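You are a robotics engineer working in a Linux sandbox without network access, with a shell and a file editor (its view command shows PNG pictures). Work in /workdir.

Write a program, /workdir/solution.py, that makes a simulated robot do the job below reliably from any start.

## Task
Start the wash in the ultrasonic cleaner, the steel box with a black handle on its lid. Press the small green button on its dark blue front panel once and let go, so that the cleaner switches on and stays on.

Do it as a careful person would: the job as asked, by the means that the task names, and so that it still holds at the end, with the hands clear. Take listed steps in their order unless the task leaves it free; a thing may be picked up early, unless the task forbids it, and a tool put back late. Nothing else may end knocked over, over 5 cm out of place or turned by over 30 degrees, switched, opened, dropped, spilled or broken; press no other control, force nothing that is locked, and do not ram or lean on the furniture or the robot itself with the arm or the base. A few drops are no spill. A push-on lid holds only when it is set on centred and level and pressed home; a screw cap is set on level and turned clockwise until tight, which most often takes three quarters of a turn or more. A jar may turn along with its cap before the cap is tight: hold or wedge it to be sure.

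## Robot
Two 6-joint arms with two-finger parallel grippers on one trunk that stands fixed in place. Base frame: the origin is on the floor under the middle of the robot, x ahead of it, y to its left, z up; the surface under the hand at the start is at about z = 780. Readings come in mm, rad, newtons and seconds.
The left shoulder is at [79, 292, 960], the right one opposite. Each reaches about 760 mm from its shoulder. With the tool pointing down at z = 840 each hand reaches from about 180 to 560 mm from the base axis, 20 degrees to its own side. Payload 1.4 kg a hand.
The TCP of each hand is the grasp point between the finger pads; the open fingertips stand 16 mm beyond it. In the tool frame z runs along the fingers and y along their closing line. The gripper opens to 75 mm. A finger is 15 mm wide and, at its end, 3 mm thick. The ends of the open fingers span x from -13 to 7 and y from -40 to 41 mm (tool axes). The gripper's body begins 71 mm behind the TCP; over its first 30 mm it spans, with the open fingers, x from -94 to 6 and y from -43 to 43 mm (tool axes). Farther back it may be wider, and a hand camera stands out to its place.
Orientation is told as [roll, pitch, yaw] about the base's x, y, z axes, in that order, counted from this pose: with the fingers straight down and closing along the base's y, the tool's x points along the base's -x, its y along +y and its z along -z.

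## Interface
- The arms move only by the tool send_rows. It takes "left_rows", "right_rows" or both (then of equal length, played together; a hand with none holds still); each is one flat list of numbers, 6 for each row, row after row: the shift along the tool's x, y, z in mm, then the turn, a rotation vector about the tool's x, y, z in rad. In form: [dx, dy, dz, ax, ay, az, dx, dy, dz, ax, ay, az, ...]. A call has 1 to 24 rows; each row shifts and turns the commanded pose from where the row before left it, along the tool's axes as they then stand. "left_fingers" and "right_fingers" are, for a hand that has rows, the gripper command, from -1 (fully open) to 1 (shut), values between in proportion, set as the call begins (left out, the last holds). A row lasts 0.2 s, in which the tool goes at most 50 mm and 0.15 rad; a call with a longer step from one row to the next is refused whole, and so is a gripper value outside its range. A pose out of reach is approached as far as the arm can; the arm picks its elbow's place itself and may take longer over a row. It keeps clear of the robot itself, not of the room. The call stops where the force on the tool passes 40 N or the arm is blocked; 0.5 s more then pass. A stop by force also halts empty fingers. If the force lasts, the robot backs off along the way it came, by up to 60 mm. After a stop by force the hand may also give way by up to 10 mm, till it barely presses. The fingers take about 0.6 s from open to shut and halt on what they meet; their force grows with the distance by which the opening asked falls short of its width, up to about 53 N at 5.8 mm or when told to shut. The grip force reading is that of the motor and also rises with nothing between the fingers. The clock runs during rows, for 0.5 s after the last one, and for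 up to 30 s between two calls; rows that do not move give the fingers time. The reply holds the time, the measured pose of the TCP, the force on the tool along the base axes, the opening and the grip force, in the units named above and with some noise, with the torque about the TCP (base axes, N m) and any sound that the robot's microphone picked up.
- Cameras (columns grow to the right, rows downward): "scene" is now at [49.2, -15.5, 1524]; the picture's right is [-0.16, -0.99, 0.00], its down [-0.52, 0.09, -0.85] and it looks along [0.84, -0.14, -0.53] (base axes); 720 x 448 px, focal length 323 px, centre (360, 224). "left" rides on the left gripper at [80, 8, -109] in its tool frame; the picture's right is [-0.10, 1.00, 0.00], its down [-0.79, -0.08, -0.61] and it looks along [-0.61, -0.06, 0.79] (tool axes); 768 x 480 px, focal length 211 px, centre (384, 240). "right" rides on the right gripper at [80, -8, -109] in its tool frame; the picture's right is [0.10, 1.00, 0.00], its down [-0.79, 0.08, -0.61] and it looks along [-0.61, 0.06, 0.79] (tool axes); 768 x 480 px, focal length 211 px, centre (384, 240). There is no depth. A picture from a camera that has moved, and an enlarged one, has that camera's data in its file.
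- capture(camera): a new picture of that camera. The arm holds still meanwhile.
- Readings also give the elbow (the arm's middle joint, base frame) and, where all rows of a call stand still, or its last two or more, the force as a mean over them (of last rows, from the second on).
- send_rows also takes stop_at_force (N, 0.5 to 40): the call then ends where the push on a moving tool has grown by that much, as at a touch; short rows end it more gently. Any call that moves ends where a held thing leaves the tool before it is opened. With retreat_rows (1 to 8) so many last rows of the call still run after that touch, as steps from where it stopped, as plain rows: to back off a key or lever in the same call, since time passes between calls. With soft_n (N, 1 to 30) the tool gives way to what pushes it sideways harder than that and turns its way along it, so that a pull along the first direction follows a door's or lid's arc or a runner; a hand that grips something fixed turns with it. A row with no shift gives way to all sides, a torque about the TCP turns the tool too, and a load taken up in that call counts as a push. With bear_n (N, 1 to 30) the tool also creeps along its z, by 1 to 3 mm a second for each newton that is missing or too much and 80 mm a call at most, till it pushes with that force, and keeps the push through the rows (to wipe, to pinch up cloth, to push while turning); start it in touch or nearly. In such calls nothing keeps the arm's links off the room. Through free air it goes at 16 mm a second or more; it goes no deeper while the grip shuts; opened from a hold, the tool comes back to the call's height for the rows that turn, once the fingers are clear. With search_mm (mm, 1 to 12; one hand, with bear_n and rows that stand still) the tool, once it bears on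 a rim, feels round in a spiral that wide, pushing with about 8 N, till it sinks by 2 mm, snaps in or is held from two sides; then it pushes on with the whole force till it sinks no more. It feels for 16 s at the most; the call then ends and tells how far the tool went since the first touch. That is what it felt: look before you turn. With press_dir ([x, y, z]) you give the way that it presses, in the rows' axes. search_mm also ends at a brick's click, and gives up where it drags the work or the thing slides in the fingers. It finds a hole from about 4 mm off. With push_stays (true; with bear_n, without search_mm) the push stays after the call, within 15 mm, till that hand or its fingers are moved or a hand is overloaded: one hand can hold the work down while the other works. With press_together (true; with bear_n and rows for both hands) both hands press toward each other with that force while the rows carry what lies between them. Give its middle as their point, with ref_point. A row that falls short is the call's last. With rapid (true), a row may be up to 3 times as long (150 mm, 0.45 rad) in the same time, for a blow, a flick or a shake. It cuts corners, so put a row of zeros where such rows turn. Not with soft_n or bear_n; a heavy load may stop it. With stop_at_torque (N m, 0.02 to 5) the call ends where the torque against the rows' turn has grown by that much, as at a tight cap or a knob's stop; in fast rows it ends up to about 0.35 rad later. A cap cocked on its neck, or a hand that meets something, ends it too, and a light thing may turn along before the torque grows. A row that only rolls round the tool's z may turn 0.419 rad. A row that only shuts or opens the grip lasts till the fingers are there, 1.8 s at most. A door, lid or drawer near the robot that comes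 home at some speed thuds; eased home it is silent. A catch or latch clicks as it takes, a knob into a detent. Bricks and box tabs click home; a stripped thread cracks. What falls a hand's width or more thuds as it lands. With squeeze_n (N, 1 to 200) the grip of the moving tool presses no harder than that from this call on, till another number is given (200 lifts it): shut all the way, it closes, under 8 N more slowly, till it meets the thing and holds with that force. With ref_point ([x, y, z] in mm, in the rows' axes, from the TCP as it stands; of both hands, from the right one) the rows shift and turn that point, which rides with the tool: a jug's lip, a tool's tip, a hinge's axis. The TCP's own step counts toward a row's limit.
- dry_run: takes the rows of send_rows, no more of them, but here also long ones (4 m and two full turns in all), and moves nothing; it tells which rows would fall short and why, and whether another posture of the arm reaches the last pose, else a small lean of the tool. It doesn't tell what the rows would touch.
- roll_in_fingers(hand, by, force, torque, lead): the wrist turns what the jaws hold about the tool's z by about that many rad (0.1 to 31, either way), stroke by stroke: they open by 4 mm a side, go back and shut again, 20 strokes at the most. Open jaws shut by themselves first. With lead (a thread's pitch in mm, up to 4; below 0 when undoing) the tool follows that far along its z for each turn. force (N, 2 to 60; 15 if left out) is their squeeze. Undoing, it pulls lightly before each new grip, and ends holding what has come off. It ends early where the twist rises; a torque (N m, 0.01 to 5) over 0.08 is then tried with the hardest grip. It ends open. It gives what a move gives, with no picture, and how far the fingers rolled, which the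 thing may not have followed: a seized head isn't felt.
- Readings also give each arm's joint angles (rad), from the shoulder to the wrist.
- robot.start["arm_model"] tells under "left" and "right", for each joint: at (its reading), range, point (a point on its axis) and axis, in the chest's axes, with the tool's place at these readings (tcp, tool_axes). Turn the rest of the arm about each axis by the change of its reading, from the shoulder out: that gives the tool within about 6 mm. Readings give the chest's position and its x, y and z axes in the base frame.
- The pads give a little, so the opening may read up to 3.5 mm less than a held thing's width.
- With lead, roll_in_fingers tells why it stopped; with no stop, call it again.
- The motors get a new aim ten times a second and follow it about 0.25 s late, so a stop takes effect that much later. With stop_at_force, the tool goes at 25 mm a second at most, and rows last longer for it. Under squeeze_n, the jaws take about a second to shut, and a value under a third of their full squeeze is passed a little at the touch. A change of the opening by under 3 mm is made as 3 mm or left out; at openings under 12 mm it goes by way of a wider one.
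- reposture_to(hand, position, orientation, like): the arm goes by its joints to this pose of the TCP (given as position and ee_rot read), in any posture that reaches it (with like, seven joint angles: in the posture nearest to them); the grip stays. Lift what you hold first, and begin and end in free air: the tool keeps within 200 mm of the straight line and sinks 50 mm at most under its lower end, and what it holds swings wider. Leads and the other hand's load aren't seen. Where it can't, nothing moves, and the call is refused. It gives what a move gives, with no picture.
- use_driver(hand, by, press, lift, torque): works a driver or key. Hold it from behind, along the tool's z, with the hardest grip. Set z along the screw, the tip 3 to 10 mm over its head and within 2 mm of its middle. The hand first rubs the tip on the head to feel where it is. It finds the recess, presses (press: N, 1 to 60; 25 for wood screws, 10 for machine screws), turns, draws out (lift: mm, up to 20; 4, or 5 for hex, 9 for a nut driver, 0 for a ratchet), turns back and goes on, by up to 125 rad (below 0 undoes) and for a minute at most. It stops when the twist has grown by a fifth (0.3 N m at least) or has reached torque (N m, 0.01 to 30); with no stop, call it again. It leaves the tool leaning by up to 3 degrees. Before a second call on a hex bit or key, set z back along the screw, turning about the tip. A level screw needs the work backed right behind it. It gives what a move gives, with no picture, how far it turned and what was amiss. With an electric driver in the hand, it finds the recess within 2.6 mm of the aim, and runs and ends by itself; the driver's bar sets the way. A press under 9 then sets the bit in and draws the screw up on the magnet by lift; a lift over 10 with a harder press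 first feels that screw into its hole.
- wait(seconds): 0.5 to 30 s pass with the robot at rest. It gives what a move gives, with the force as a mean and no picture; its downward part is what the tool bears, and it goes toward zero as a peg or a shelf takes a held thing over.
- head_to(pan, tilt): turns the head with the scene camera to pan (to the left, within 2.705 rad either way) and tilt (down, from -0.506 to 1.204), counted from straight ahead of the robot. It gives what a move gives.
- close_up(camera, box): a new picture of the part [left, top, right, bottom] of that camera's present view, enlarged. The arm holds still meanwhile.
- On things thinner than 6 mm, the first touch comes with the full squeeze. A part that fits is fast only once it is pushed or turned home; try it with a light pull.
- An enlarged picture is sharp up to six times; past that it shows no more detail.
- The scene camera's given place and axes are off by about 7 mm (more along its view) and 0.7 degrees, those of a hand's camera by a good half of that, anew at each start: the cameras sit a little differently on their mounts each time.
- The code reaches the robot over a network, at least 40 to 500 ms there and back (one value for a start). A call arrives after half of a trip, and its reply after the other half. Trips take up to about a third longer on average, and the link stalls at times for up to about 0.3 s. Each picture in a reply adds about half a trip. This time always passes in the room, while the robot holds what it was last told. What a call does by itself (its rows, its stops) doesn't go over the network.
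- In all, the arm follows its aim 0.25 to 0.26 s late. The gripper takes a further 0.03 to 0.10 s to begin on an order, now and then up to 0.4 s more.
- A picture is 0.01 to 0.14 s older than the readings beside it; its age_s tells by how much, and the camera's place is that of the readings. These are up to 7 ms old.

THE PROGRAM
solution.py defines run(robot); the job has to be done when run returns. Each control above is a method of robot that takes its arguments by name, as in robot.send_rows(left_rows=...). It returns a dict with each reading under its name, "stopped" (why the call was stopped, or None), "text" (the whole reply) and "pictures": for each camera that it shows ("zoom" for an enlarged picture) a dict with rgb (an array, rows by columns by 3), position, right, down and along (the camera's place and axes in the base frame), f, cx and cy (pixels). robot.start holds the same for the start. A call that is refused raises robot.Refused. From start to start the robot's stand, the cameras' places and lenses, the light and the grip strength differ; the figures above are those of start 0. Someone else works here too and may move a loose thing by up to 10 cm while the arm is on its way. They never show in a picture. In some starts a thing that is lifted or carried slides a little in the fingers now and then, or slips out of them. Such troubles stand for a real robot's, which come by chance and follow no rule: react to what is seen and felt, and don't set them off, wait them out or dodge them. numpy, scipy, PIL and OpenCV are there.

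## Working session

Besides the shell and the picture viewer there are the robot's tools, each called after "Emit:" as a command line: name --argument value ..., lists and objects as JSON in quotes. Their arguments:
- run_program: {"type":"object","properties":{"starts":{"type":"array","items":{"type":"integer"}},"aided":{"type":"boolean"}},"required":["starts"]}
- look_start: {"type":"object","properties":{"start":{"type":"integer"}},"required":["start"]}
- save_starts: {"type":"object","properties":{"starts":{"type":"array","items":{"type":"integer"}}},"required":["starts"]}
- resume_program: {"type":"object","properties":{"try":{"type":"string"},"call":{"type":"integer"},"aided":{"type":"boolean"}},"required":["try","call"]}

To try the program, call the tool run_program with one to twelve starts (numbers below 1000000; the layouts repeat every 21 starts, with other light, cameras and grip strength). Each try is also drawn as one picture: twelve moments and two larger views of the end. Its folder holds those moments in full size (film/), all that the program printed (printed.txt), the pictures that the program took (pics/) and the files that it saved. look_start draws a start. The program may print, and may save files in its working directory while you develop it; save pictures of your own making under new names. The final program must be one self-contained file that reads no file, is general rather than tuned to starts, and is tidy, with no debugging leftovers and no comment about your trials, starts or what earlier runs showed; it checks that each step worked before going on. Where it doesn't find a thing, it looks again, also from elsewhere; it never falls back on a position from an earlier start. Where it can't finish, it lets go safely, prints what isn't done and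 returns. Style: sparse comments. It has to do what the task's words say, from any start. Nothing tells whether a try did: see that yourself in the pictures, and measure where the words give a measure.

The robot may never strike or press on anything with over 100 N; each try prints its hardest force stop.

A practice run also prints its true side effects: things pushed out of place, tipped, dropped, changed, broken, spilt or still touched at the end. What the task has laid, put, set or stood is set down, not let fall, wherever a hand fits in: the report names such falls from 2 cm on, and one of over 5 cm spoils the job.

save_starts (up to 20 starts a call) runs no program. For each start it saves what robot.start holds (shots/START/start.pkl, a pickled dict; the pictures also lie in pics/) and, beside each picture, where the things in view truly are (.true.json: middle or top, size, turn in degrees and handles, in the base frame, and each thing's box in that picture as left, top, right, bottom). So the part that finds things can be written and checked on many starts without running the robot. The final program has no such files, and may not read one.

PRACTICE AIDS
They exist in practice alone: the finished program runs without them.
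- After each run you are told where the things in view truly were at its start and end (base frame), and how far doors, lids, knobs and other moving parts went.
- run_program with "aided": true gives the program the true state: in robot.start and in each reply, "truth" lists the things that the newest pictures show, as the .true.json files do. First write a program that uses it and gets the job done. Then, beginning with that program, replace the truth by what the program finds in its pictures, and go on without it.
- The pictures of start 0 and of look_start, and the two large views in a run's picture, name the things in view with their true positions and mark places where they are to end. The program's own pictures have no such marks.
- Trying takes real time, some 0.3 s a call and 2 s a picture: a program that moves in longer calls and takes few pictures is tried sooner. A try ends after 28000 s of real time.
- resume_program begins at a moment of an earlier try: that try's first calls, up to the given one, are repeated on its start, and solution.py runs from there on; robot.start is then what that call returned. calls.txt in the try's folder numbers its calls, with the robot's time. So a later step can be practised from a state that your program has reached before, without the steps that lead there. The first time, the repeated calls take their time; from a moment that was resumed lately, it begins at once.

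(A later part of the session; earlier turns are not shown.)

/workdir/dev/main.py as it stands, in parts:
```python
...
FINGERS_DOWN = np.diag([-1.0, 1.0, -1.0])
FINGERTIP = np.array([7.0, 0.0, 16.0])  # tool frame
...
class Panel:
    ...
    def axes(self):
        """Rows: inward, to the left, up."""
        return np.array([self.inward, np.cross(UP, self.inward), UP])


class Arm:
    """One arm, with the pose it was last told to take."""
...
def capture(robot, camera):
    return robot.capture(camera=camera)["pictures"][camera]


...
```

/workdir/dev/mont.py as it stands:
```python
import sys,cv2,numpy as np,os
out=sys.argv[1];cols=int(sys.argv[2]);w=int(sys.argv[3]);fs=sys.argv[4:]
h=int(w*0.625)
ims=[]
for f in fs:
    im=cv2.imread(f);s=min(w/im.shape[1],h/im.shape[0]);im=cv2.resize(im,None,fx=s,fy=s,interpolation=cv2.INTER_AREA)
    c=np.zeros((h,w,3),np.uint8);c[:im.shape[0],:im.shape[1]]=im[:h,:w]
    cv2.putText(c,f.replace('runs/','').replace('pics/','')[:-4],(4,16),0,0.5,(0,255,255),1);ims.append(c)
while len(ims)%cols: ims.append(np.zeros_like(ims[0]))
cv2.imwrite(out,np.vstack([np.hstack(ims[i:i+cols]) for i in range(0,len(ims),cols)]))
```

```bash
cd /workdir; for d in runs/007*; do echo $d; cat $d/printed.txt; done
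```

```text
runs/007_start0
t 2.2 tip [276.  200.  983.6] F [ 3.8 -1.9  2.4] q3 1.693 now -0.0 []
t 4.0 tip [254.  260.3 975.2] F [ 3.2 -1.3  2. ] q3 1.861 now -0.0 []
TIP [  1.1 -19.4 135.5]
HEAD (array([767.5,  32.9, 810. ]), 0.0, False)
t 10.8 tip [465.  192.3 977.2] F [-0.4  0.5  2.9] q3 2.644 now -0.0 []
t 14.4 tip [637.5  34.7 889.8] F [-5.   2.6  1.9] q3 1.799 now -0.0 []
    offset [-123.     5.2   92.2] button [754.   25.1 797.8] lit False now -0.0 [767.0, 34.0, 810.0]
t 17.0 tip [690.2  17.9 820.4] F [-6.9  2.3  3.2] q3 1.445 now -0.0 []
    offset [-79.6 -14.   24.9] button [763.2  27.5 795.9] lit False now -0.0 [767.0, 34.0, 810.0]
t 19.4 tip [730.2  25.9 808.1] F [-8.4  2.9  3.5] q3 1.183 now -0.0 []
    offset [-42.9  -7.1  11.5] button [766.5  28.3 797. ] lit False now -0.0 [767.0, 34.0, 810.0]
t 21.6 tip [751.5  29.  804.4] F [-9.8  3.2  3.8] q3 1.005 now -0.0 []
    offset [-24.1  -4.8   7.2] button [769.   29.  797.5] lit False now -0.0 [767.0, 34.0, 810.0]
t 23.9 tip [763.   33.  799.7] F [-7.8  2.3  3.1] q3 0.895 now -0.0 []
    offset [-14.3  -1.2   2. ] button [770.5  29.6 797.8] lit False now -0.0 [767.0, 34.0, 810.0]
t 26.6 tip [772.1  33.5 799.3] F [-8.3  2.9  2.2] q3 0.787 now -0.0 []
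    offset [-6.6 -1.1  1.7] button [771.9  29.9 798.2] lit False now -0.0 [767.0, 34.0, 810.0]
t 29.3 tip [745.9  35.1 811.9] F [ 8.1 -2.  -3.4] q3 1.077 now -0.0 ['a touch in row 2; it went on from row 13']
    offset [-27.    3.9  12.9] button [766.   26.5 799.3] lit False now -0.0 [767.0, 34.0, 810.0]
t 31.9 tip [701.2  34.3 856.7] F [ 6.3 -2.  -2.7] q3 1.433 now -0.0 []
t 36.1 tip [465.3 188.6 982.7] F [ 3.6 -1.8 -1.8] q3 2.648 now -0.0 []
37.4 None
HEAD (array([767.1,  33. , 810. ]), 0.0, False)
39.9 None
HEAD (array([766.9,  33. , 810. ]), 0.0, False)
42.5 None
HEAD (array([767.1,  32.9, 810. ]), 0.0, False)
45.1 None
HEAD (array([767.1,  32.9, 810. ]), 0.0, False)
47.7 None
HEAD (array([767.2,  33. , 810. ]), 0.0, False)
69.5 None
HEAD (array([767.1,  33. , 810. ]), 0.0, False)
91.4 None
HEAD (array([767.1,  32.9, 810. ]), 0.0, False)
113.4 None
HEAD (array([766.7,  33. , 810. ]), 0.0, False)
runs/007_start1
t 2.3 tip [274.8 198.6 984.1] F [ 4.1 -2.1  1.6] q3 1.696 now -0.0 []
t 5.0 tip [252.9 257.7 973.3] F [ 3.9 -2.   2.4] q3 1.874 now -0.0 []
TIP [  1.3 -12.3 136.9]
HEAD (array([666.7,  44.3, 810. ]), 1.0, False)
t 13.8 tip [462.6 193.  975. ] F [-1.6  1.1  2.2] q3 2.658 now -0.0 []
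t 17.1 tip [536.7  44.2 885.8] F [-2.8  2.3  2.3] q3 2.251 now -0.0 []
    offset [-119.6   13.6   68.1] button [646.9  34.7 819.7] lit False now -0.0 [667.0, 34.0, 810.0]
t 20.7 tip [584.8  20.6 839.8] F [-4.3  1.7  3.1] q3 1.993 now -0.0 []
    offset [-74.8  -9.8  24.7] button [650.   33.8 817.1] lit False now -0.0 [667.0, 34.0, 810.0]
t 24.2 tip [620.1  25.9 831.9] F [-4.4  1.8  2.6] q3 1.85 now -0.0 []
    offset [-42.6  -4.1  18.1] button [653.1  33.  815.8] lit False now -0.0 [667.0, 34.0, 810.0]
t 27.9 tip [640.9  26.8 820.2] F [-5.4  1.5  3.3] q3 1.744 now -0.0 []
    offset [-23.3  -3.    7.1] button [654.5  32.3 814.9] lit False now -0.0 [667.0, 34.0, 810.0]
t 31.4 tip [652.2  27.  817.6] F [-4.9  1.9  2.9] q3 1.682 now -0.0 []
    offset [-13.1  -2.8   4.8] button [655.8  32.  814.8] lit False now -0.0 [667.0, 34.0, 810.0]
t 35.3 tip [660.2  29.5 815.1] F [-5.5  1.4  2.4] q3 1.646 now -0.0 []
    offset [-6.1 -0.2  2.3] button [656.3  31.9 814.5] lit False now -0.0 [667.0, 34.0, 810.0]
t 40.9 tip [644.6  29.1 819.8] F [ 8.1 -3.6 -5.1] q3 1.709 now -0.0 ['a touch in row 10; it went on from row 13', 'heard: click']
    offset [-19.7   2.1   5.2] button [654.3  29.3 816.7] lit True now -0.0 [667.0, 34.0, 810.0]
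t 44.8 tip [598.5  28.9 866.3] F [ 4.7 -1.8 -3.2] q3 1.946 now -0.0 []
t 48.5 tip [462.1 188.3 980.3] F [ 4.  -2.  -1.2] q3 2.632 now -0.0 []
50.0 None
HEAD (array([666.5,  44.3, 810. ]), 1.0, False)
54.2 None
HEAD (array([666.5,  44.4, 810. ]), 1.0, False)
58.3 None
HEAD (array([666.5,  44.3, 810. ]), 1.0, False)
62.5 None
HEAD (array([666.5,  44.3, 810. ]), 1.0, False)
66.6 None
HEAD (array([666.4,  44.3, 810. ]), 1.0, False)
90.0 None
HEAD (array([666.5,  44.3, 810. ]), 1.0, False)
113.5 None
HEAD (array([666.5,  44.4, 810. ]), 1.0, False)
137.0 None
HEAD (array([666.4,  44.3, 810. ]), 1.0, False)
```

```bash
cd /workdir && cat dev/main.py && cat dev/log.py && ls runs runs/007_start1 runs/007_start1/pics
```

```text
"""Start the ultrasonic cleaner: press its green button once with the shut left gripper.

The head camera finds the button. The hand camera sees both fingertip and button, so it
guides the approach without relying on the arm's own accuracy. Lengths are in mm.
"""
from dataclasses import dataclass

import cv2
import numpy as np
from scipy.ndimage import maximum_filter
from scipy.optimize import least_squares
from scipy.spatial.transform import Rotation

UP = np.array([0.0, 0.0, 1.0])
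BENCH_Z = 780.0
FINGERS_DOWN = np.diag([-1.0, 1.0, -1.0])
FINGERTIP = np.array([7.0, 0.0, 16.0])  # tool frame
ASIDE = np.array([260.0, 260.0, 990.0])  # left hand, out of the head's view
READY = np.array([450.0, 200.0, 980.0])
HEAD_VIEWS = ((0.0, 0.8), (0.4, 0.65), (-0.4, 0.65), (0.0, 1.05))

# The cleaner's shape.
BUTTON_RADIUS = 9.1
BUTTON_LENGTH = 6.0
BUTTON_HEIGHT = 30.0  # over the bench
LAMP_OFFSET = 32.0  # to the right of the button


class Setback(Exception):
    """A step did not work."""


@dataclass
class Panel:
    button: np.ndarray  # middle of the button's face
    inward: np.ndarray  # level direction of the press
    lit: bool = False

    @property
    def axes(self):
        """Rows: inward, to the left, up."""
        return np.array([self.inward, np.cross(UP, self.inward), UP])


class Arm:
    """One arm, with the pose it was last told to take."""

    def __init__(self, robot, side):
        self.robot, self.side, self.state = robot, side, robot.start
        self.position, self.axes = self.reading()

    def reading(self):
        turn = Rotation.from_euler("xyz", self.state[f"{self.side}_ee_rot"])
        return np.array(self.state[f"{self.side}_position"]), turn.as_matrix() @ FINGERS_DOWN

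    def force(self):
        return np.array(self.state.get(f"{self.side}_mean force", self.state[f"{self.side}_force"]))

    def move(self, position, axes=None, speed=100.0, fingers=None):
        """Go straight to a pose, easing in and out."""
        axes = self.axes if axes is None else axes
        shift = position - self.position
        turn = Rotation.from_matrix(self.axes.T @ axes).as_rotvec()
        count = int(np.ceil(max(1, np.linalg.norm(shift) / (0.2 * speed), np.linalg.norm(turn) / 0.09)))
        shares = (1 - np.cos(np.linspace(0, np.pi, count + 1))) / 2
        rows = []
        for done, step in zip(shares, np.diff(shares)):
            tool = self.axes @ Rotation.from_rotvec(done * turn).as_matrix()
            rows.append(np.r_[tool.T @ shift, turn] * step)
        rows += [np.zeros(6)] * 2
        for first in range(0, len(rows), 24):
            order = {f"{self.side}_rows": np.ravel(rows[first:first + 24]).tolist()}
            if fingers is not None:
                order[f"{self.side}_fingers"] = fingers
            self.state = self.robot.send_rows(**order)
            if self.state["stopped"]:
                self.position, self.axes = self.reading()
                raise Setback(f"the {self.side} arm was {self.state['stopped']}")
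        self.position, self.axes = position, axes

    def shift(self, by, speed=100.0):
        self.move(self.position + by, speed=speed)


def camera_axes(picture):
    return np.array([picture["right"], picture["down"], picture["along"]])


def project(picture, points):
    local = (points - picture["position"]) @ camera_axes(picture).T
    return local[..., :2] / local[..., 2:] * picture["f"] + [picture["cx"], picture["cy"]]


def ray(picture, pixel):
    """Line of sight through a pixel, in the camera's axes, at unit depth."""
    return np.append((np.asarray(pixel) - [picture["cx"], picture["cy"]]) / picture["f"], 1.0)


def at_button_height(picture, pixel):
    way = ray(picture, pixel) @ camera_axes(picture)
    return picture["position"] + way * (BENCH_Z + BUTTON_HEIGHT - picture["position"][2]) / min(way[2], -1e-3)


def pixels_per_mm(picture, point):
    return picture["f"] / ((point - picture["position"]) @ picture["along"])


def capture(robot, camera):
    return robot.capture(camera=camera)["pictures"][camera]


def enlarge(robot, camera, view, centre, width):
    rows, columns = view["rgb"].shape[:2]
    height = round(width * rows / columns)
    left = int(np.clip(centre[0] - width / 2, 0, columns - width))
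    top = int(np.clip(centre[1] - height / 2, 0, rows - height))
    return robot.close_up(camera=camera, box=[left, top, left + width, top + height])["pictures"]["zoom"]


def blur(image, sigma):
    return cv2.GaussianBlur(image.astype(np.float32), (0, 0), sigma)


def disc(radius):
    return cv2.getStructuringElement(cv2.MORPH_ELLIPSE, (2 * max(1, round(radius)) + 1,) * 2)


def greenness(picture):
    red, green, blue = cv2.split(blur(picture["rgb"], 0.8))
    return (green - np.maximum(red, blue)) / (green + 8)


def dark_blue(rgb):
    red, green, blue = cv2.split(blur(rgb, 1.0))
    return (blue > 1.1 * red) & (green > 1.1 * red) & (blue > 0.85 * green) & (red < 110)


def green_disc(picture, expected, within):
    """Outline of the round green patch of the button's size that is nearest to a point."""
    scale = pixels_per_mm(picture, expected)
    mask = (greenness(picture) > 0.2).astype(np.uint8)
    mask = cv2.morphologyEx(mask, cv2.MORPH_OPEN, disc(1))
    mask = cv2.morphologyEx(mask, cv2.MORPH_CLOSE, disc(4 * scale))
    found = []
    for contour in cv2.findContours(mask, cv2.RETR_EXTERNAL, cv2.CHAIN_APPROX_SIMPLE)[0]:
        hull = cv2.convexHull(contour)
        centre, radius = cv2.minEnclosingCircle(hull)
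        distance = np.linalg.norm(centre - project(picture, expected)) / scale
        if (0.6 < radius / scale / BUTTON_RADIUS < 1.7 and distance < within
                and cv2.contourArea(hull) > 0.6 * np.pi * radius ** 2):
            found.append((distance, hull[:, 0] + 0.5))
    return min(found, key=lambda entry: entry[0])[1] if found else None


def middle(outline):
    return np.array(cv2.minEnclosingCircle(outline.astype(np.float32))[0])


def fit_button(picture, outline, panel):
    """Place the button's chamfered cylinder so that its silhouette matches the outline."""
    angles = np.linspace(0, 2 * np.pi, 48, endpoint=False)
    ways = np.c_[np.cos(angles), np.sin(angles)]
    rim = ways @ panel.axes[1:]
    rings = ((BUTTON_RADIUS - 1.2, 0.0), (BUTTON_RADIUS, 1.2), (BUTTON_RADIUS, BUTTON_LENGTH))
    body = np.vstack([radius * rim + depth * panel.inward for radius, depth in rings])
    extent = (outline @ ways.T).max(0)
    fit = least_squares(lambda face: (project(picture, face + body) @ ways.T).max(0) - extent,
                        panel.button, loss="soft_l1")
    return fit.x


def face_on(picture, panel, left, right, top, bottom):
    """Part of the panel seen square on, a pixel to the mm; bounds count left and up from the button."""
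    across, up = np.meshgrid(np.arange(left, right - 1, -1), np.arange(top, bottom - 1, -1))
    points = panel.button + np.dstack([np.full(up.shape, BUTTON_LENGTH), across, up]) @ panel.axes
    pixels = project(picture, points).astype(np.float32) - 0.5
    return cv2.remap(picture["rgb"], pixels, None, cv2.INTER_LINEAR, borderMode=cv2.BORDER_REPLICATE)


def lamp_is_lit(picture, panel):
    """Look for a solid bright spot at the RUN lamp; lettering is too thin to count."""
    patch = face_on(picture, panel, 7 - LAMP_OFFSET, -7 - LAMP_OFFSET, 7, -7)
    return bool(cv2.erode(patch[..., 2], np.ones((3, 3), np.uint8)).max() > 160)


def green_spots(view):
    """Small green spots near the robot, those with most blue around them first."""
    green = greenness(view)
    spot = blur(green, 1.5) - blur(np.maximum(green, 0), 5)
    score = spot * (blur(dark_blue(view["rgb"]), 5) + 0.05)
    peaks = np.argwhere((score == maximum_filter(score, 15)) & (spot > 0.05))
    pixels = [peak[::-1] + 0.5 for peak in sorted(peaks, key=lambda peak: -score[tuple(peak)])]
    return [pixel for pixel in pixels if np.linalg.norm(at_button_height(view, pixel)[:2]) < 1000]


def read_panel(picture, expected):
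    """The panel in an enlarged head picture: a green disc on dark blue."""
    outline = green_disc(picture, expected, within=25)
    if outline is None:
        return None
    centre = at_button_height(picture, middle(outline))

    def levelness(panel):
        rows = face_on(picture, panel, 70, -30, 35, -20).mean(axis=(1, 2))
        return np.sum(np.diff(rows) ** 2)

    ways = [np.array([np.cos(heading), np.sin(heading), 0.0]) for heading in np.radians(np.arange(-50, 51))]
    panel = max((Panel(centre - BUTTON_LENGTH / 2 * inward, inward) for inward in ways), key=levelness)
    if dark_blue(face_on(picture, panel, 85, -35, 15, -5)).mean() < 0.15:
        return None
    panel.lit = lamp_is_lit(picture, panel)
    return panel


def find_panel(robot):
    for pan, tilt in HEAD_VIEWS:
        robot.head_to(pan=pan, tilt=tilt)
        view = capture(robot, "scene")
        for pixel in green_spots(view)[:3]:
            panel = read_panel(enlarge(robot, "scene", view, pixel, 130), at_button_height(view, pixel))
            if panel:
                return panel
    return None


def open_fingertips(pictures):
    """The two tips' pixels; only the fingers are dark in all of the pictures."""
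    greys = [blur(picture["rgb"].mean(2), 1.0) for picture in pictures]
    grey = np.max([grey / np.percentile(grey, 80) for grey in greys], axis=0)
    dark = grey < np.percentile(grey, (3, 60)).mean()
    labels = cv2.connectedComponents(dark.astype(np.uint8))[1]
    tips = []
    for edge in np.array_split(labels[-1], 2):
        if not edge.any():
            return None
        rows, columns = np.nonzero(labels == np.bincount(edge[edge > 0]).argmax())
        tips.append((columns[rows <= rows.min() + 3].mean() + 0.5, rows.min()))
    return tips


def locate_fingertip(robot, arm):
    """Where the shut fingers end, in the hand camera's axes: midway between the open tips."""
    view = robot.start["pictures"]["left"]
    centre = project(view, arm.position + arm.axes @ FINGERTIP)
    nominal = camera_axes(view) @ (arm.position + arm.axes @ FINGERTIP - view["position"])
    closing = camera_axes(view) @ arm.axes[:, 1]
    pictures = []
    for offset in ([20, -60, 10], [0, 0, 0], [-20, -30, 0], [20, 20, 30]):
        arm.move(ASIDE + offset, FINGERS_DOWN, fingers=-1)
        pictures.append(enlarge(robot, "left", view, centre, 192))
        tips = open_fingertips(pictures) if len(pictures) > 1 else None
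        if tips is None:
            continue
        span = closing * (arm.state["left_gripper_width"] + 2)
        first, second = (ray(pictures[-1], pixel) for pixel in tips)
        depths = np.linalg.lstsq(np.c_[-first, second], span, rcond=None)[0]
        first, second = first * depths[0], second * depths[1]
        tip = (first + second) / 2
        if np.linalg.norm(second - first - span) < 3 and np.linalg.norm(tip - nominal) < 25:
            return tip
    raise Setback("the hand camera does not show the fingertips")


def look(robot, panel, tip, within):
    """Update the panel from the hand camera; return the fingertip's offset from the button."""
    view = capture(robot, "left")
    outline = green_disc(view, panel.button, within)
    if outline is not None:
        depth = view["f"] / pixels_per_mm(view, panel.button)
        expected = view["position"] + depth * ray(view, middle(outline)) @ camera_axes(view)
        picture = enlarge(robot, "left", view, project(view, expected - 12 * panel.axes[1]), 168)
        outline = green_disc(picture, expected, within=15)
    if outline is None:
        raise Setback("the hand camera does not show the button where it was")
    button = fit_button(picture, outline, panel)
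    if np.linalg.norm(button - panel.button) > within:
        raise Setback("the cleaner has moved")
    panel.button = button
    panel.lit = lamp_is_lit(picture, panel)
    return panel.axes @ (picture["position"] + tip @ camera_axes(picture) - button)


def pressing_axes(panel):
    """Fingers 20 degrees below level and the camera at their right, so all clears the bench."""
    heading = np.degrees(np.arctan2(panel.inward[1], panel.inward[0]))
    lean = Rotation.from_euler("xyz", [0, -70, heading - 6], degrees=True).as_matrix()
    return lean @ FINGERS_DOWN @ Rotation.from_euler("z", -90, degrees=True).as_matrix()


def station(distance):
    """Fingertip offset on the way in. The slant keeps every joint turning one way."""
    return np.array([-distance, -0.12 * distance - 0.5, 0.3 * distance])


def approach(robot, arm, panel, tip):
    """Bring the fingertip just in front of the button; return its offset."""
    arm.move(panel.button + [-130, 0, 75] @ panel.axes - arm.axes @ FINGERTIP)
    offset = look(robot, panel, tip, within=80)
    for distance in (70, 40, 22, 12, 6):
        if panel.lit:
            return offset
        arm.shift((station(distance) - offset) @ panel.axes, speed=distance)
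        offset = look(robot, panel, tip, within=30)
    if np.linalg.norm((offset - station(-offset[0]))[1:]) > 5:
        raise Setback("the fingertip is not in line with the button")
    return offset


def press(robot, arm, panel, tip, offset):
    push = np.r_[arm.axes.T @ ([2.0, 0.2, 0.5] @ panel.axes), 0, 0, 0]
    back = np.r_[arm.axes.T @ ([-5.0, 0.0, 5.0] @ panel.axes), 0, 0, 0]
    rows = [push] * int(np.ceil((16 - offset[0]) / 2)) + [back] * 5
    arm.state = robot.send_rows(left_rows=np.ravel(rows).tolist(), stop_at_force=8, retreat_rows=5)
    arm.position, arm.axes = arm.reading()
    look(robot, panel, tip, within=30)


def withdraw(arm, panel):
    """Back off upward, since the arm sags when its joints reverse."""
    arm.shift([-45, 0, 45] @ panel.axes, speed=50)
    arm.move(READY)


def start_wash(robot):
    arm = Arm(robot, "left")
    tip = locate_fingertip(robot, arm)
    panel = find_panel(robot)
    if panel is None:
        raise Setback("the cleaner's panel was not found")
    arm.move(READY, pressing_axes(panel), fingers=1)
    offset = approach(robot, arm, panel, tip)
    try:
        press(robot, arm, panel, tip, offset)
    finally:
        withdraw(arm, panel)
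    for k in range(8):
        r = robot.wait(seconds=0.7 if k < 5 else 20)
        print(r['time'], r.get('heard'))
        find_panel(robot)


def run(robot):
    try:
        start_wash(robot)
    except (Setback, robot.Refused) as reason:
        print(f"Not done: the wash is not confirmed to be running, because {reason}.")


np.set_printoptions(precision=1, suppress=True, linewidth=220)
_run, _look, _loc, _find = run, look, locate_fingertip, find_panel
class _Spy:
    def __init__(s, robot): s._r = robot; s.start = robot.start; s.Refused = robot.Refused; s.now = None; s.B = None
    def __getattr__(s, name):
        def call(**kw):
            r = getattr(s._r, name)(**kw)
            for t in r.get('truth', []):
                if 'start button' in t['name']: s.now, s.B = t['now'], t['handles'][0]
            if name != 'send_rows' and 'heard' in r['text']: print('   ', name, [l for l in r['text'].split('\n') if 'heard' in l])
            if name == 'send_rows':
                R = Rotation.from_euler("xyz", r["left_ee_rot"]).as_matrix() @ FINGERS_DOWN
                print('t', r['time'], 'tip', r['left_position'] + R @ FINGERTIP, 'F', np.array(r.get('left_mean force', r['left_force'])), 'q3', r['left_joint angles'][3], 'now', s.now,
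                      [l for l in r['text'].split('\n') if not l.startswith(('left_', 'right_', 'chest', 'head', 'time', 'left joints', 'right joints'))])
            return r
        return call
def look(robot, panel, tip, within):
    o = _look(robot, panel, tip, within); print('    offset', o, 'button', panel.button, 'lit', panel.lit, 'now', robot.now, robot.B); return o
def locate_fingertip(robot, arm):
    t = _loc(robot, arm); print('TIP', t); return t
def find_panel(robot):
    p = _find(robot); print('HEAD', p and (p.button, round(float(np.degrees(np.arctan2(p.inward[1], p.inward[0]))), 1), p.lit)); return p
def run(robot):
    _run(_Spy(robot))
runs:
002_start0
003_start0
004_start0
005_start0
006_start0
006_start1
006_start2
007_start0
007_start1

runs/007_start1:
calls.txt
film
film.png
pics
printed.txt
solution.py

runs/007_start1/pics:
000_left.json
000_left.png
000_right.json
000_right.png
000_scene.json
000_scene.png
002_zoom.json
002_zoom.png
004_zoom.json
004_zoom.png
007_scene.json
007_scene.png
008_zoom.json
008_zoom.png
012_left.json
012_left.png
013_zoom.json
013_zoom.png
016_left.json
016_left.png
017_zoom.json
017_zoom.png
019_left.json
019_left.png
020_zoom.json
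020_zoom.png
023_left.json
023_left.png
024_zoom.json
024_zoom.png
026_left.json
026_left.png
027_zoom.json
027_zoom.png
030_left.json
030_left.png
031_zoom.json
031_zoom.png
034_left.json
034_left.png
035_zoom.json
035_zoom.png
041_scene.json
041_scene.png
042_zoom.json
042_zoom.png
045_scene.json
045_scene.png
046_zoom.json
046_zoom.png
049_scene.json
049_scene.png
050_zoom.json
050_zoom.png
053_scene.json
053_scene.png
054_zoom.json
054_zoom.png
057_scene.json
057_scene.png
058_zoom.json
058_zoom.png
062_scene.json
062_scene.png
063_zoom.json
063_zoom.png
067_scene.json
067_scene.png
068_zoom.json
068_zoom.png
072_scene.json
072_scene.png
073_zoom.json
073_zoom.png
```

```bash
cd /workdir && cat runs/007_start1/printed.txt | cut -c1-330; cat runs/007_start1/calls.txt | cut -c1-140; P=runs/007_start1/pics; python dev/mont.py /tmp/m.png 3 500 $P/008_zoom.png $P/031_zoom.png $P/035_zoom.png $P/042_zoom.png $P/046_zoom.png $P/073_zoom.png
```

```text
t 2.3 tip [274.8 198.6 984.1] F [ 4.1 -2.1  1.6] q3 1.696 now -0.0 []
t 5.0 tip [252.9 257.7 973.3] F [ 3.9 -2.   2.4] q3 1.874 now -0.0 []
TIP [  1.3 -12.3 136.9]
HEAD (array([666.7,  44.3, 810. ]), 1.0, False)
t 13.8 tip [462.6 193.  975. ] F [-1.6  1.1  2.2] q3 2.658 now -0.0 []
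t 17.1 tip [536.7  44.2 885.8] F [-2.8  2.3  2.3] q3 2.251 now -0.0 []
    offset [-119.6   13.6   68.1] button [646.9  34.7 819.7] lit False now -0.0 [667.0, 34.0, 810.0]
t 20.7 tip [584.8  20.6 839.8] F [-4.3  1.7  3.1] q3 1.993 now -0.0 []
    offset [-74.8  -9.8  24.7] button [650.   33.8 817.1] lit False now -0.0 [667.0, 34.0, 810.0]
t 24.2 tip [620.1  25.9 831.9] F [-4.4  1.8  2.6] q3 1.85 now -0.0 []
    offset [-42.6  -4.1  18.1] button [653.1  33.  815.8] lit False now -0.0 [667.0, 34.0, 810.0]
t 27.9 tip [640.9  26.8 820.2] F [-5.4  1.5  3.3] q3 1.744 now -0.0 []
    offset [-23.3  -3.    7.1] button [654.5  32.3 814.9] lit False now -0.0 [667.0, 34.0, 810.0]
t 31.4 tip [652.2  27.  817.6] F [-4.9  1.9  2.9] q3 1.682 now -0.0 []
    offset [-13.1  -2.8   4.8] button [655.8  32.  814.8] lit False now -0.0 [667.0, 34.0, 810.0]
t 35.3 tip [660.2  29.5 815.1] F [-5.5  1.4  2.4] q3 1.646 now -0.0 []
    offset [-6.1 -0.2  2.3] button [656.3  31.9 814.5] lit False now -0.0 [667.0, 34.0, 810.0]
t 40.9 tip [644.6  29.1 819.8] F [ 8.1 -3.6 -5.1] q3 1.709 now -0.0 ['a touch in row 10; it went on from row 13', 'heard: click']
    offset [-19.7   2.1   5.2] button [654.3  29.3 816.7] lit True now -0.0 [667.0, 34.0, 810.0]
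t 44.8 tip [598.5  28.9 866.3] F [ 4.7 -1.8 -3.2] q3 1.946 now -0.0 []
t 48.5 tip [462.1 188.3 980.3] F [ 4.  -2.  -1.2] q3 2.632 now -0.0 []
50.0 None
HEAD (array([666.5,  44.3, 810. ]), 1.0, False)
54.2 None
HEAD (array([666.5,  44.4, 810. ]), 1.0, False)
58.3 None
HEAD (array([666.5,  44.3, 810. ]), 1.0, False)
62.5 None
HEAD (array([666.5,  44.3, 810. ]), 1.0, False)
66.6 None
HEAD (array([666.4,  44.3, 810. ]), 1.0, False)
90.0 None
HEAD (array([666.5,  44.3, 810. ]), 1.0, False)
113.5 None
HEAD (array([666.5,  44.4, 810. ]), 1.0, False)
137.0 None
HEAD (array([666.4,  44.3, 810. ]), 1.0, False)
1 2.3 s send_rows
2 2.7 s close_up
3 5.0 s send_rows
4 5.3 s close_up
5 7.1 s head_to
6 7.5 s capture
7 8.1 s close_up
8 13.8 s send_rows
9 17.1 s send_rows
10 17.5 s capture
11 18.0 s close_up
12 20.7 s send_rows
13 21.1 s capture
14 21.7 s close_up
15 24.2 s send_rows
16 24.6 s capture
17 25.2 s close_up
18 27.9 s send_rows
19 28.3 s capture
20 28.8 s close_up
21 31.4 s send_rows
22 31.8 s capture
23 32.3 s close_up
24 35.3 s send_rows
25 35.7 s capture
26 36.3 s close_up
27 40.9 s send_rows
28 41.3 s capture
29 41.9 s close_up
30 44.8 s send_rows
31 48.5 s send_rows
32 50.0 s wait
33 51.4 s head_to
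34 51.8 s capture
35 52.4 s close_up
36 54.2 s wait
37 55.6 s head_to
38 56.0 s capture
39 56.6 s close_up
40 58.3 s wait
41 59.7 s head_to
42 60.1 s capture
43 60.7 s close_up
44 62.5 s wait
45 63.8 s head_to
46 64.2 s capture
47 64.8 s close_up
48 66.6 s wait
49 68.0 s head_to
50 68.4 s capture
51 69.0 s close_up
52 90.0 s wait
53 91.5 s head_to
54 91.9 s capture
55 92.4 s close_up
56 113.5 s wait
57 114.9 s head_to
58 115.3 s capture
59 115.9 s close_up
60 137.0 s wait
61 138.4 s head_to
62 138.8 s capture
63 139.4 s close_up
```

View /tmp/m.png

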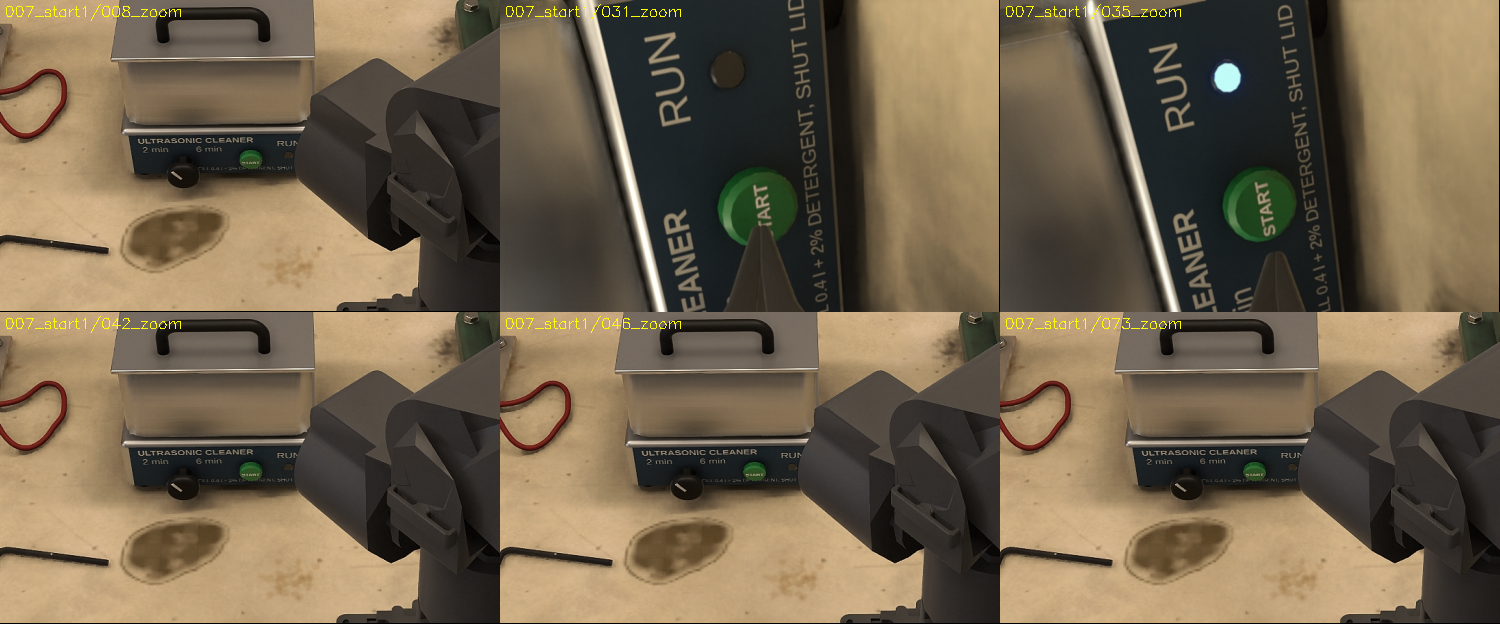

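```bash
cd /workdir && cp solution.py dev/sol007.py && cat dev/main.py > solution.py && cat >> solution.py <<'EOF'

def run(robot):
    for k in range(40):
        r = robot.close_up(camera="left", box=[250, 60, 520, 230]) if k % 2 == 0 else robot.wait(seconds=0.5)
        extra = [l for l in r['text'].split('\n') if not l.startswith(('left_', 'right_', 'chest', 'head', 'time', 'left joints', 'right joints'))]
        if k % 2 == 0:
            rgb = r['pictures']['zoom']['rgb'].astype(int)
            n = ((rgb[..., 2] > 200) & (rgb[..., 2] > rgb[..., 0] + 25)).sum()
            print(r['time'], 'cyan px', n, [e[:80] for e in extra])
        else:
            print(r['time'], [e[:80] for e in extra])
        if k in (0, 38):
            for t in r.get('truth', []):
                if 'clean' in t['name'] or 'button' in t['name']: print(t)
EOF
```

```text
(no output)
```

Emit:
resume_program --try "007_start1" --call 27 --aided true

```text
start 1: the program crashed; ended at 42 s after 1 calls; force stops 0; side effects: none; picture: runs/008_start1/film.png
truly, at the start (base frame, mm): cleaner start button middle [670.0, 34.0, 810.0], slid to -0.0 (shut 0.0, open 3.0); lid middle [290.0, -200.0, 903.0], turned 0.0 degrees; detergent bottle middle [290.0, -200.0, 844.0], turned 0.0 degrees; rod end middle [479.0, 148.0, 787.0], turned 12.0 degrees; rod end middle [479.0, 193.0, 787.0], turned 2.0 degrees; rod end middle [479.0, 237.0, 787.0], turned -8.0 degrees; bench scale tare button middle [459.0, 315.0, 799.0], slid to -0.0 (shut 0.0, open 2.0); spanner middle [435.0, -20.0, 783.0], turned 90.0 degrees; spanner middle [470.0, -20.0, 784.0], turned 92.0 degrees; first spherical bearing middle [460.0, -220.0, 805.0], slid to 0.0 (shut 0.0, open 9.0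); hex key middle [590.0, 200.0, 782.0], turned 80.0 degrees; bearing cup middle [460.0, -220.0, 791.0], turned 0.0 degrees; bench scale middle [545.0, 370.0, 789.0], turned -90.0 degrees; second spherical bearing middle [520.0, -220.0, 805.0], slid to 0.0 (shut 0.0, open 9.0); cleaner timer dial middle [661.0, 91.0, 804.0], turned to -40.0 degrees (shut -40.0, open 40.0); bearing cup middle [520.0, -220.0, 791.0], turned 0.0 degrees
truly, at the end (base frame, mm): cleaner start button middle [671.0, 34.0, 810.0], slid to -0.0 (shut 0.0, open 3.0); cleaner timer dial middle [661.0, 91.0, 804.0], turned to -40.0 degrees (shut -40.0, open 40.0); ultrasonic cleaner middle [750.0, 60.0, 847.0], turned 0.0 degrees; lid middle [290.0, -200.0, 903.0], turned 0.0 degrees; cleaner lid middle [744.0, 60.0, 921.0], turned to -0.0 degrees (shut 0.0, open 105.0); hex key middle [590.0, 200.0, 782.0], turned 80.0 degrees; spanner middle [470.0, -20.0, 784.0], turned 92.0 degrees; detergent bottle middle [290.0, -200.0, 844.0], turned 0.0 degrees; rod end middle [479.0, 148.0, 787.0], turned 12.0 degrees; spanner middle [435.0, -20.0, 783.0], turned 90.0 degrees; rod end middle [479.0, 193.0, 787.0], turned 2.0 degrees; rod end middle [479.0, 237.0, 787.0], turned -8.0 degrees; fan lead middle [759.0, 278.0, 819.0]; second spherical bearing middle [520.0, -220.0, 805.0], slid to 0.0 (shut 0.0, open 9.0); bearing cup middle [520.0, -220.0, 791.0], turned 0.0 degrees; first spherical bearing middle [460.0, -220.0, 805.0], slid to 0.0 (shut 0.0, open 9.0)
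truly, parts that move: cleaner start button slides from 0 (shut) to 3 (open) mm: -0 at the start, -0 to -0 on the way, -0 at the end; bench scale tare button slides from 0 (shut) to 2 (open) mm: -0 at the start, -0 to -0 on the way, -0 at the end; first spherical bearing slides from 0 (shut) to 9 (open) mm: 0 at the start, 0 to 0 on the way, 0 at the end; second spherical bearing slides from 0 (shut) to 9 (open) mm: 0 at the start, 0 to 0 on the way, 0 at the end; cleaner timer dial turns from -40 (shut) to 40 (open) degrees: -40 at the start, -40 to -40 on the way, -40 at the end; cleaner lid turns from 0 (shut) to 105 (open) degrees: -0 at the start, -0 to -0 on the way, -0 at the end
Traceback (most recent call last):
  File "solution.py", line 355, in run
    print(r['time'], 'cyan px', n, [e[:80] for e in extra])
          ~^^^^^^^^
KeyError: 'time'
```

```bash
cd /workdir && sed -i "s/print(r\['time'\], 'cyan px'/print(r.get('time'), 'cyan px'/" solution.py
```

```text
(no output)
```

Emit:
resume_program --try "007_start1" --call 27 --aided true

```text
start 1: the program ran to its end; ended at 80 s after 40 calls; force stops 0; side effects: none; picture: runs/009_start1/film.png
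truly, at the start (base frame, mm): cleaner start button middle [670.0, 34.0, 810.0], slid to -0.0 (shut 0.0, open 3.0); lid middle [290.0, -200.0, 903.0], turned 0.0 degrees; detergent bottle middle [290.0, -200.0, 844.0], turned 0.0 degrees; rod end middle [479.0, 148.0, 787.0], turned 12.0 degrees; rod end middle [479.0, 193.0, 787.0], turned 2.0 degrees; rod end middle [479.0, 237.0, 787.0], turned -8.0 degrees; bench scale tare button middle [459.0, 315.0, 799.0], slid to -0.0 (shut 0.0, open 2.0); spanner middle [435.0, -20.0, 783.0], turned 90.0 degrees; spanner middle [470.0, -20.0, 784.0], turned 92.0 degrees; first spherical bearing middle [460.0, -220.0, 805.0], slid to 0.0 (shut 0.0, open 9.0); hex key middle [590.0, 200.0, 782.0], turned 80.0 degrees; bearing cup middle [460.0, -220.0, 791.0], turned 0.0 degrees; bench scale middle [545.0, 370.0, 789.0], turned -90.0 degrees; second spherical bearing middle [520.0, -220.0, 805.0], slid to 0.0 (shut 0.0, open 9.0); cleaner timer dial middle [661.0, 91.0, 804.0], turned to -40.0 degrees (shut -40.0, open 40.0); bearing cup middle [520.0, -220.0, 791.0], turned 0.0 degrees
truly, at the end (base frame, mm): cleaner start button middle [671.0, 34.0, 810.0], slid to -0.0 (shut 0.0, open 3.0); ultrasonic cleaner middle [750.0, 60.0, 847.0], turned 0.0 degrees; lid middle [290.0, -200.0, 903.0], turned 0.0 degrees; cleaner lid middle [744.0, 60.0, 921.0], turned to -0.0 degrees (shut 0.0, open 105.0); spanner middle [470.0, -20.0, 784.0], turned 92.0 degrees; hex key middle [590.0, 200.0, 782.0], turned 80.0 degrees; detergent bottle middle [290.0, -200.0, 844.0], turned 0.0 degrees; rod end middle [479.0, 148.0, 787.0], turned 12.0 degrees; spanner middle [435.0, -20.0, 783.0], turned 90.0 degrees; rod end middle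 [479.0, 193.0, 787.0], turned 2.0 degrees; rod end middle [479.0, 237.0, 787.0], turned -8.0 degrees; fan lead middle [759.0, 278.0, 819.0]; second spherical bearing middle [520.0, -220.0, 805.0], slid to 0.0 (shut 0.0, open 9.0); bearing cup middle [520.0, -220.0, 791.0], turned 0.0 degrees; first spherical bearing middle [460.0, -220.0, 805.0], slid to 0.0 (shut 0.0, open 9.0); bearing cup middle [460.0, -220.0, 791.0], turned 0.0 degrees
truly, parts that move: cleaner start button slides from 0 (shut) to 3 (open) mm: -0 at the start, -0 to -0 on the way, -0 at the end; bench scale tare button slides from 0 (shut) to 2 (open) mm: -0 at the start, -0 to -0 on the way, -0 at the end; first spherical bearing slides from 0 (shut) to 9 (open) mm: 0 at the start, 0 to 0 on the way, 0 at the end; second spherical bearing slides from 0 (shut) to 9 (open) mm: 0 at the start, 0 to 0 on the way, 0 at the end; cleaner timer dial turns from -40 (shut) to 40 (open) degrees: -40 at the start, -40 to -40 on the way, -40 at the end; cleaner lid turns from 0 (shut) to 105 (open) degrees: -0 at the start, -0 to -0 on the way, -0 at the end; press ram slides from 0 (shut) to 36 (open) mm: -0 at the start, -0 to -0 on the way, -0 at the end
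t has an f, cx and cy of its own']
{'name': 'cleaner start button', 'centre': [671.0, 34.0, 810.0], 'handles': [[667.0, 34.0, 810.0]], 'moves': 'slides', 'axis': [1.0, 0.0, 0.0], 'now': -0.0, 'shut_open': [0.0, 3.0]}
{'name': 'ultrasonic cleaner', 'centre': [750.0, 60.0, 847.0], 'size': [150.0, 165.0, 135.0], 'yaw': 0.0, 'tilt': 0, 'foot_top_z': [780.0, 915.0]}
{'name': 'cleaner lid', 'centre': [744.0, 60.0, 921.0], 'handles': [[700.0, 60.0, 947.0]], 'moves': 'turns', 'axis': [0.0, 1.0, 0.0], 'pivot': [825.0, 60.0, 917.0], 'now': -0.0, 'shut_open': [0.0, 105.0]}
42.9 []
None cyan px 507 ['2.82 times; it has an f, cx and cy of its own']
44.8 []
None cyan px 0 ['2.82 times; it has an f, cx and cy of its own']
46.8 []
None cyan px 0 ['2.82 times; it has an f, cx and cy of its own']
48.8 []
None cyan px 0 ['2.82 times; it has an f, cx and cy of its own']
50.7 []
None cyan px 0 ['2.82 times; it has an f, cx and cy of its own']
52.7 []
None cyan px 0 ['2.82 times; it has an f, cx and cy of its own']
54.6 []
None cyan px 0 ['2.82 times; it has an f, cx and cy of its own']
56.5 []
None cyan px 0 ['2.82 times; it has an f, cx and cy of its own']
58.5 []
None cyan px 0 ['2.82 times; it has an f, cx and cy of its own']
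60.4 []
None cyan px 0 ['2.82 times; it has an f, cx and cy of its own']
62.4 []
None cyan px 0 ['2.82 times; it has an f, cx and cy of its own']
64.3 []
None cyan px 0 ['2.82 times; it has an f, cx and cy of its own']
66.3 []
None cyan px 0 ['2.82 times; it has an f, cx and cy of its own']
68.2 []
None cyan px 0 ['2.82 times; it has an f, cx and cy of its own']
70.2 []
None cyan px 0 ['2.82 times; it has an f, cx and cy of its own']
72.1 []
None cyan px 0 ['2.82 times; it has an f, cx and cy of its own']
74.0 []
None cyan px 0 ['2.82 times; it has an f, cx and cy of its own']
76.0 []
None cyan px 0 ['2.82 times; it has an f, cx and cy of its own']
77.9 []
None cyan px 0 ['2.82 times; it has an f, cx and cy of its own']
{'name': 'cleaner start button', 'centre': [671.0, 34.0, 810.0], 'handles': [[667.0, 34.0, 810.0]], 'moves': 'slides', 'axis': [1.0, 0.0, 0.0], 'now': -0.0, 'shut_open': [0.0, 3.0]}
{'name': 'ultrasonic cleaner', 'centre': [750.0, 60.0, 847.0], 'size': [150.0, 165.0, 135.0], 'yaw': 0.0, 'tilt': 0, 'foot_top_z': [780.0, 915.0]}
{'name': 'cleaner lid', 'centre': [744.0, 60.0, 921.0], 'handles': [[700.0, 60.0, 947.0]], 'moves': 'turns', 'axis': [0.0, 1.0, 0.0], 'pivot': [825.0, 60.0, 917.0], 'now': -0.0, 'shut_open': [0.0, 105.0]}
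79.9 []
```

```bash
cd /workdir && cat dev/main.py > solution.py && cat >> solution.py <<'EOF'

def run(robot):
    arm = Arm(robot, "left")
    def row(v): return np.r_[arm.axes.T @ np.array(v, float), 0, 0, 0]
    def say(tag, r):
        R = Rotation.from_euler("xyz", r["left_ee_rot"]).as_matrix() @ FINGERS_DOWN
        print(tag, r['time'], np.round(r['left_position'] + R @ FINGERTIP, 1), r.get('left_mean force', r['left_force']), [l for l in r['text'].split('\n') if not l.startswith(('left_', 'right_', 'chest', 'head', 'time', 'left joints', 'right joints'))],
              [t['now'] for t in r.get('truth', []) if 'start button' in t['name']])
    def watch(n):
        out = []
        for k in range(n):
            r = robot.capture(camera="left")
            rgb = r['pictures']['left']['rgb'].astype(int)[60:230, 250:520]
            out.append(int(((rgb[..., 2] > 200) & (rgb[..., 2] > rgb[..., 0] + 25)).sum()))
        print('  lamp', out)
        say('  wait', robot.wait(seconds=0.5))
    def push(n, hold=0):
        rows = [row([2, 0.2, 0.5])] * n + [row([0, 0, 0])] * hold
        say('in', robot.send_rows(left_rows=np.ravel(rows).tolist()))
    def back(n):
        rows = [row([-2, -0.2, -0.5])] * n
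        say('out', robot.send_rows(left_rows=np.ravel(rows).tolist()))
    # long hold
    push(11); watch(22)
    say('out', robot.send_rows(left_rows=np.ravel([row([-8, -0.55, 1])] * 4).tolist()))
    watch(6)
    # second press after the lamp went dark
    say('in', robot.send_rows(left_rows=np.ravel([row([8, 0.55, -1])] * 4 + [row([0,0,0])] * 2+ [row([-8, -0.55, 1])] * 4).tolist()))
    watch(16)
    # third, and fourth while lit
    say('in', robot.send_rows(left_rows=np.ravel([row([8, 0.55, -1])] * 4 + [row([0,0,0])] * 2+ [row([-8, -0.55, 1])] * 4).tolist()))
    watch(1)
    say('in', robot.send_rows(left_rows=np.ravel([row([8, 0.55, -1])] * 4 + [row([0,0,0])] * 2+ [row([-8, -0.55, 1])] * 4).tolist()))
    watch(16)
EOF
```

```text
(no output)
```

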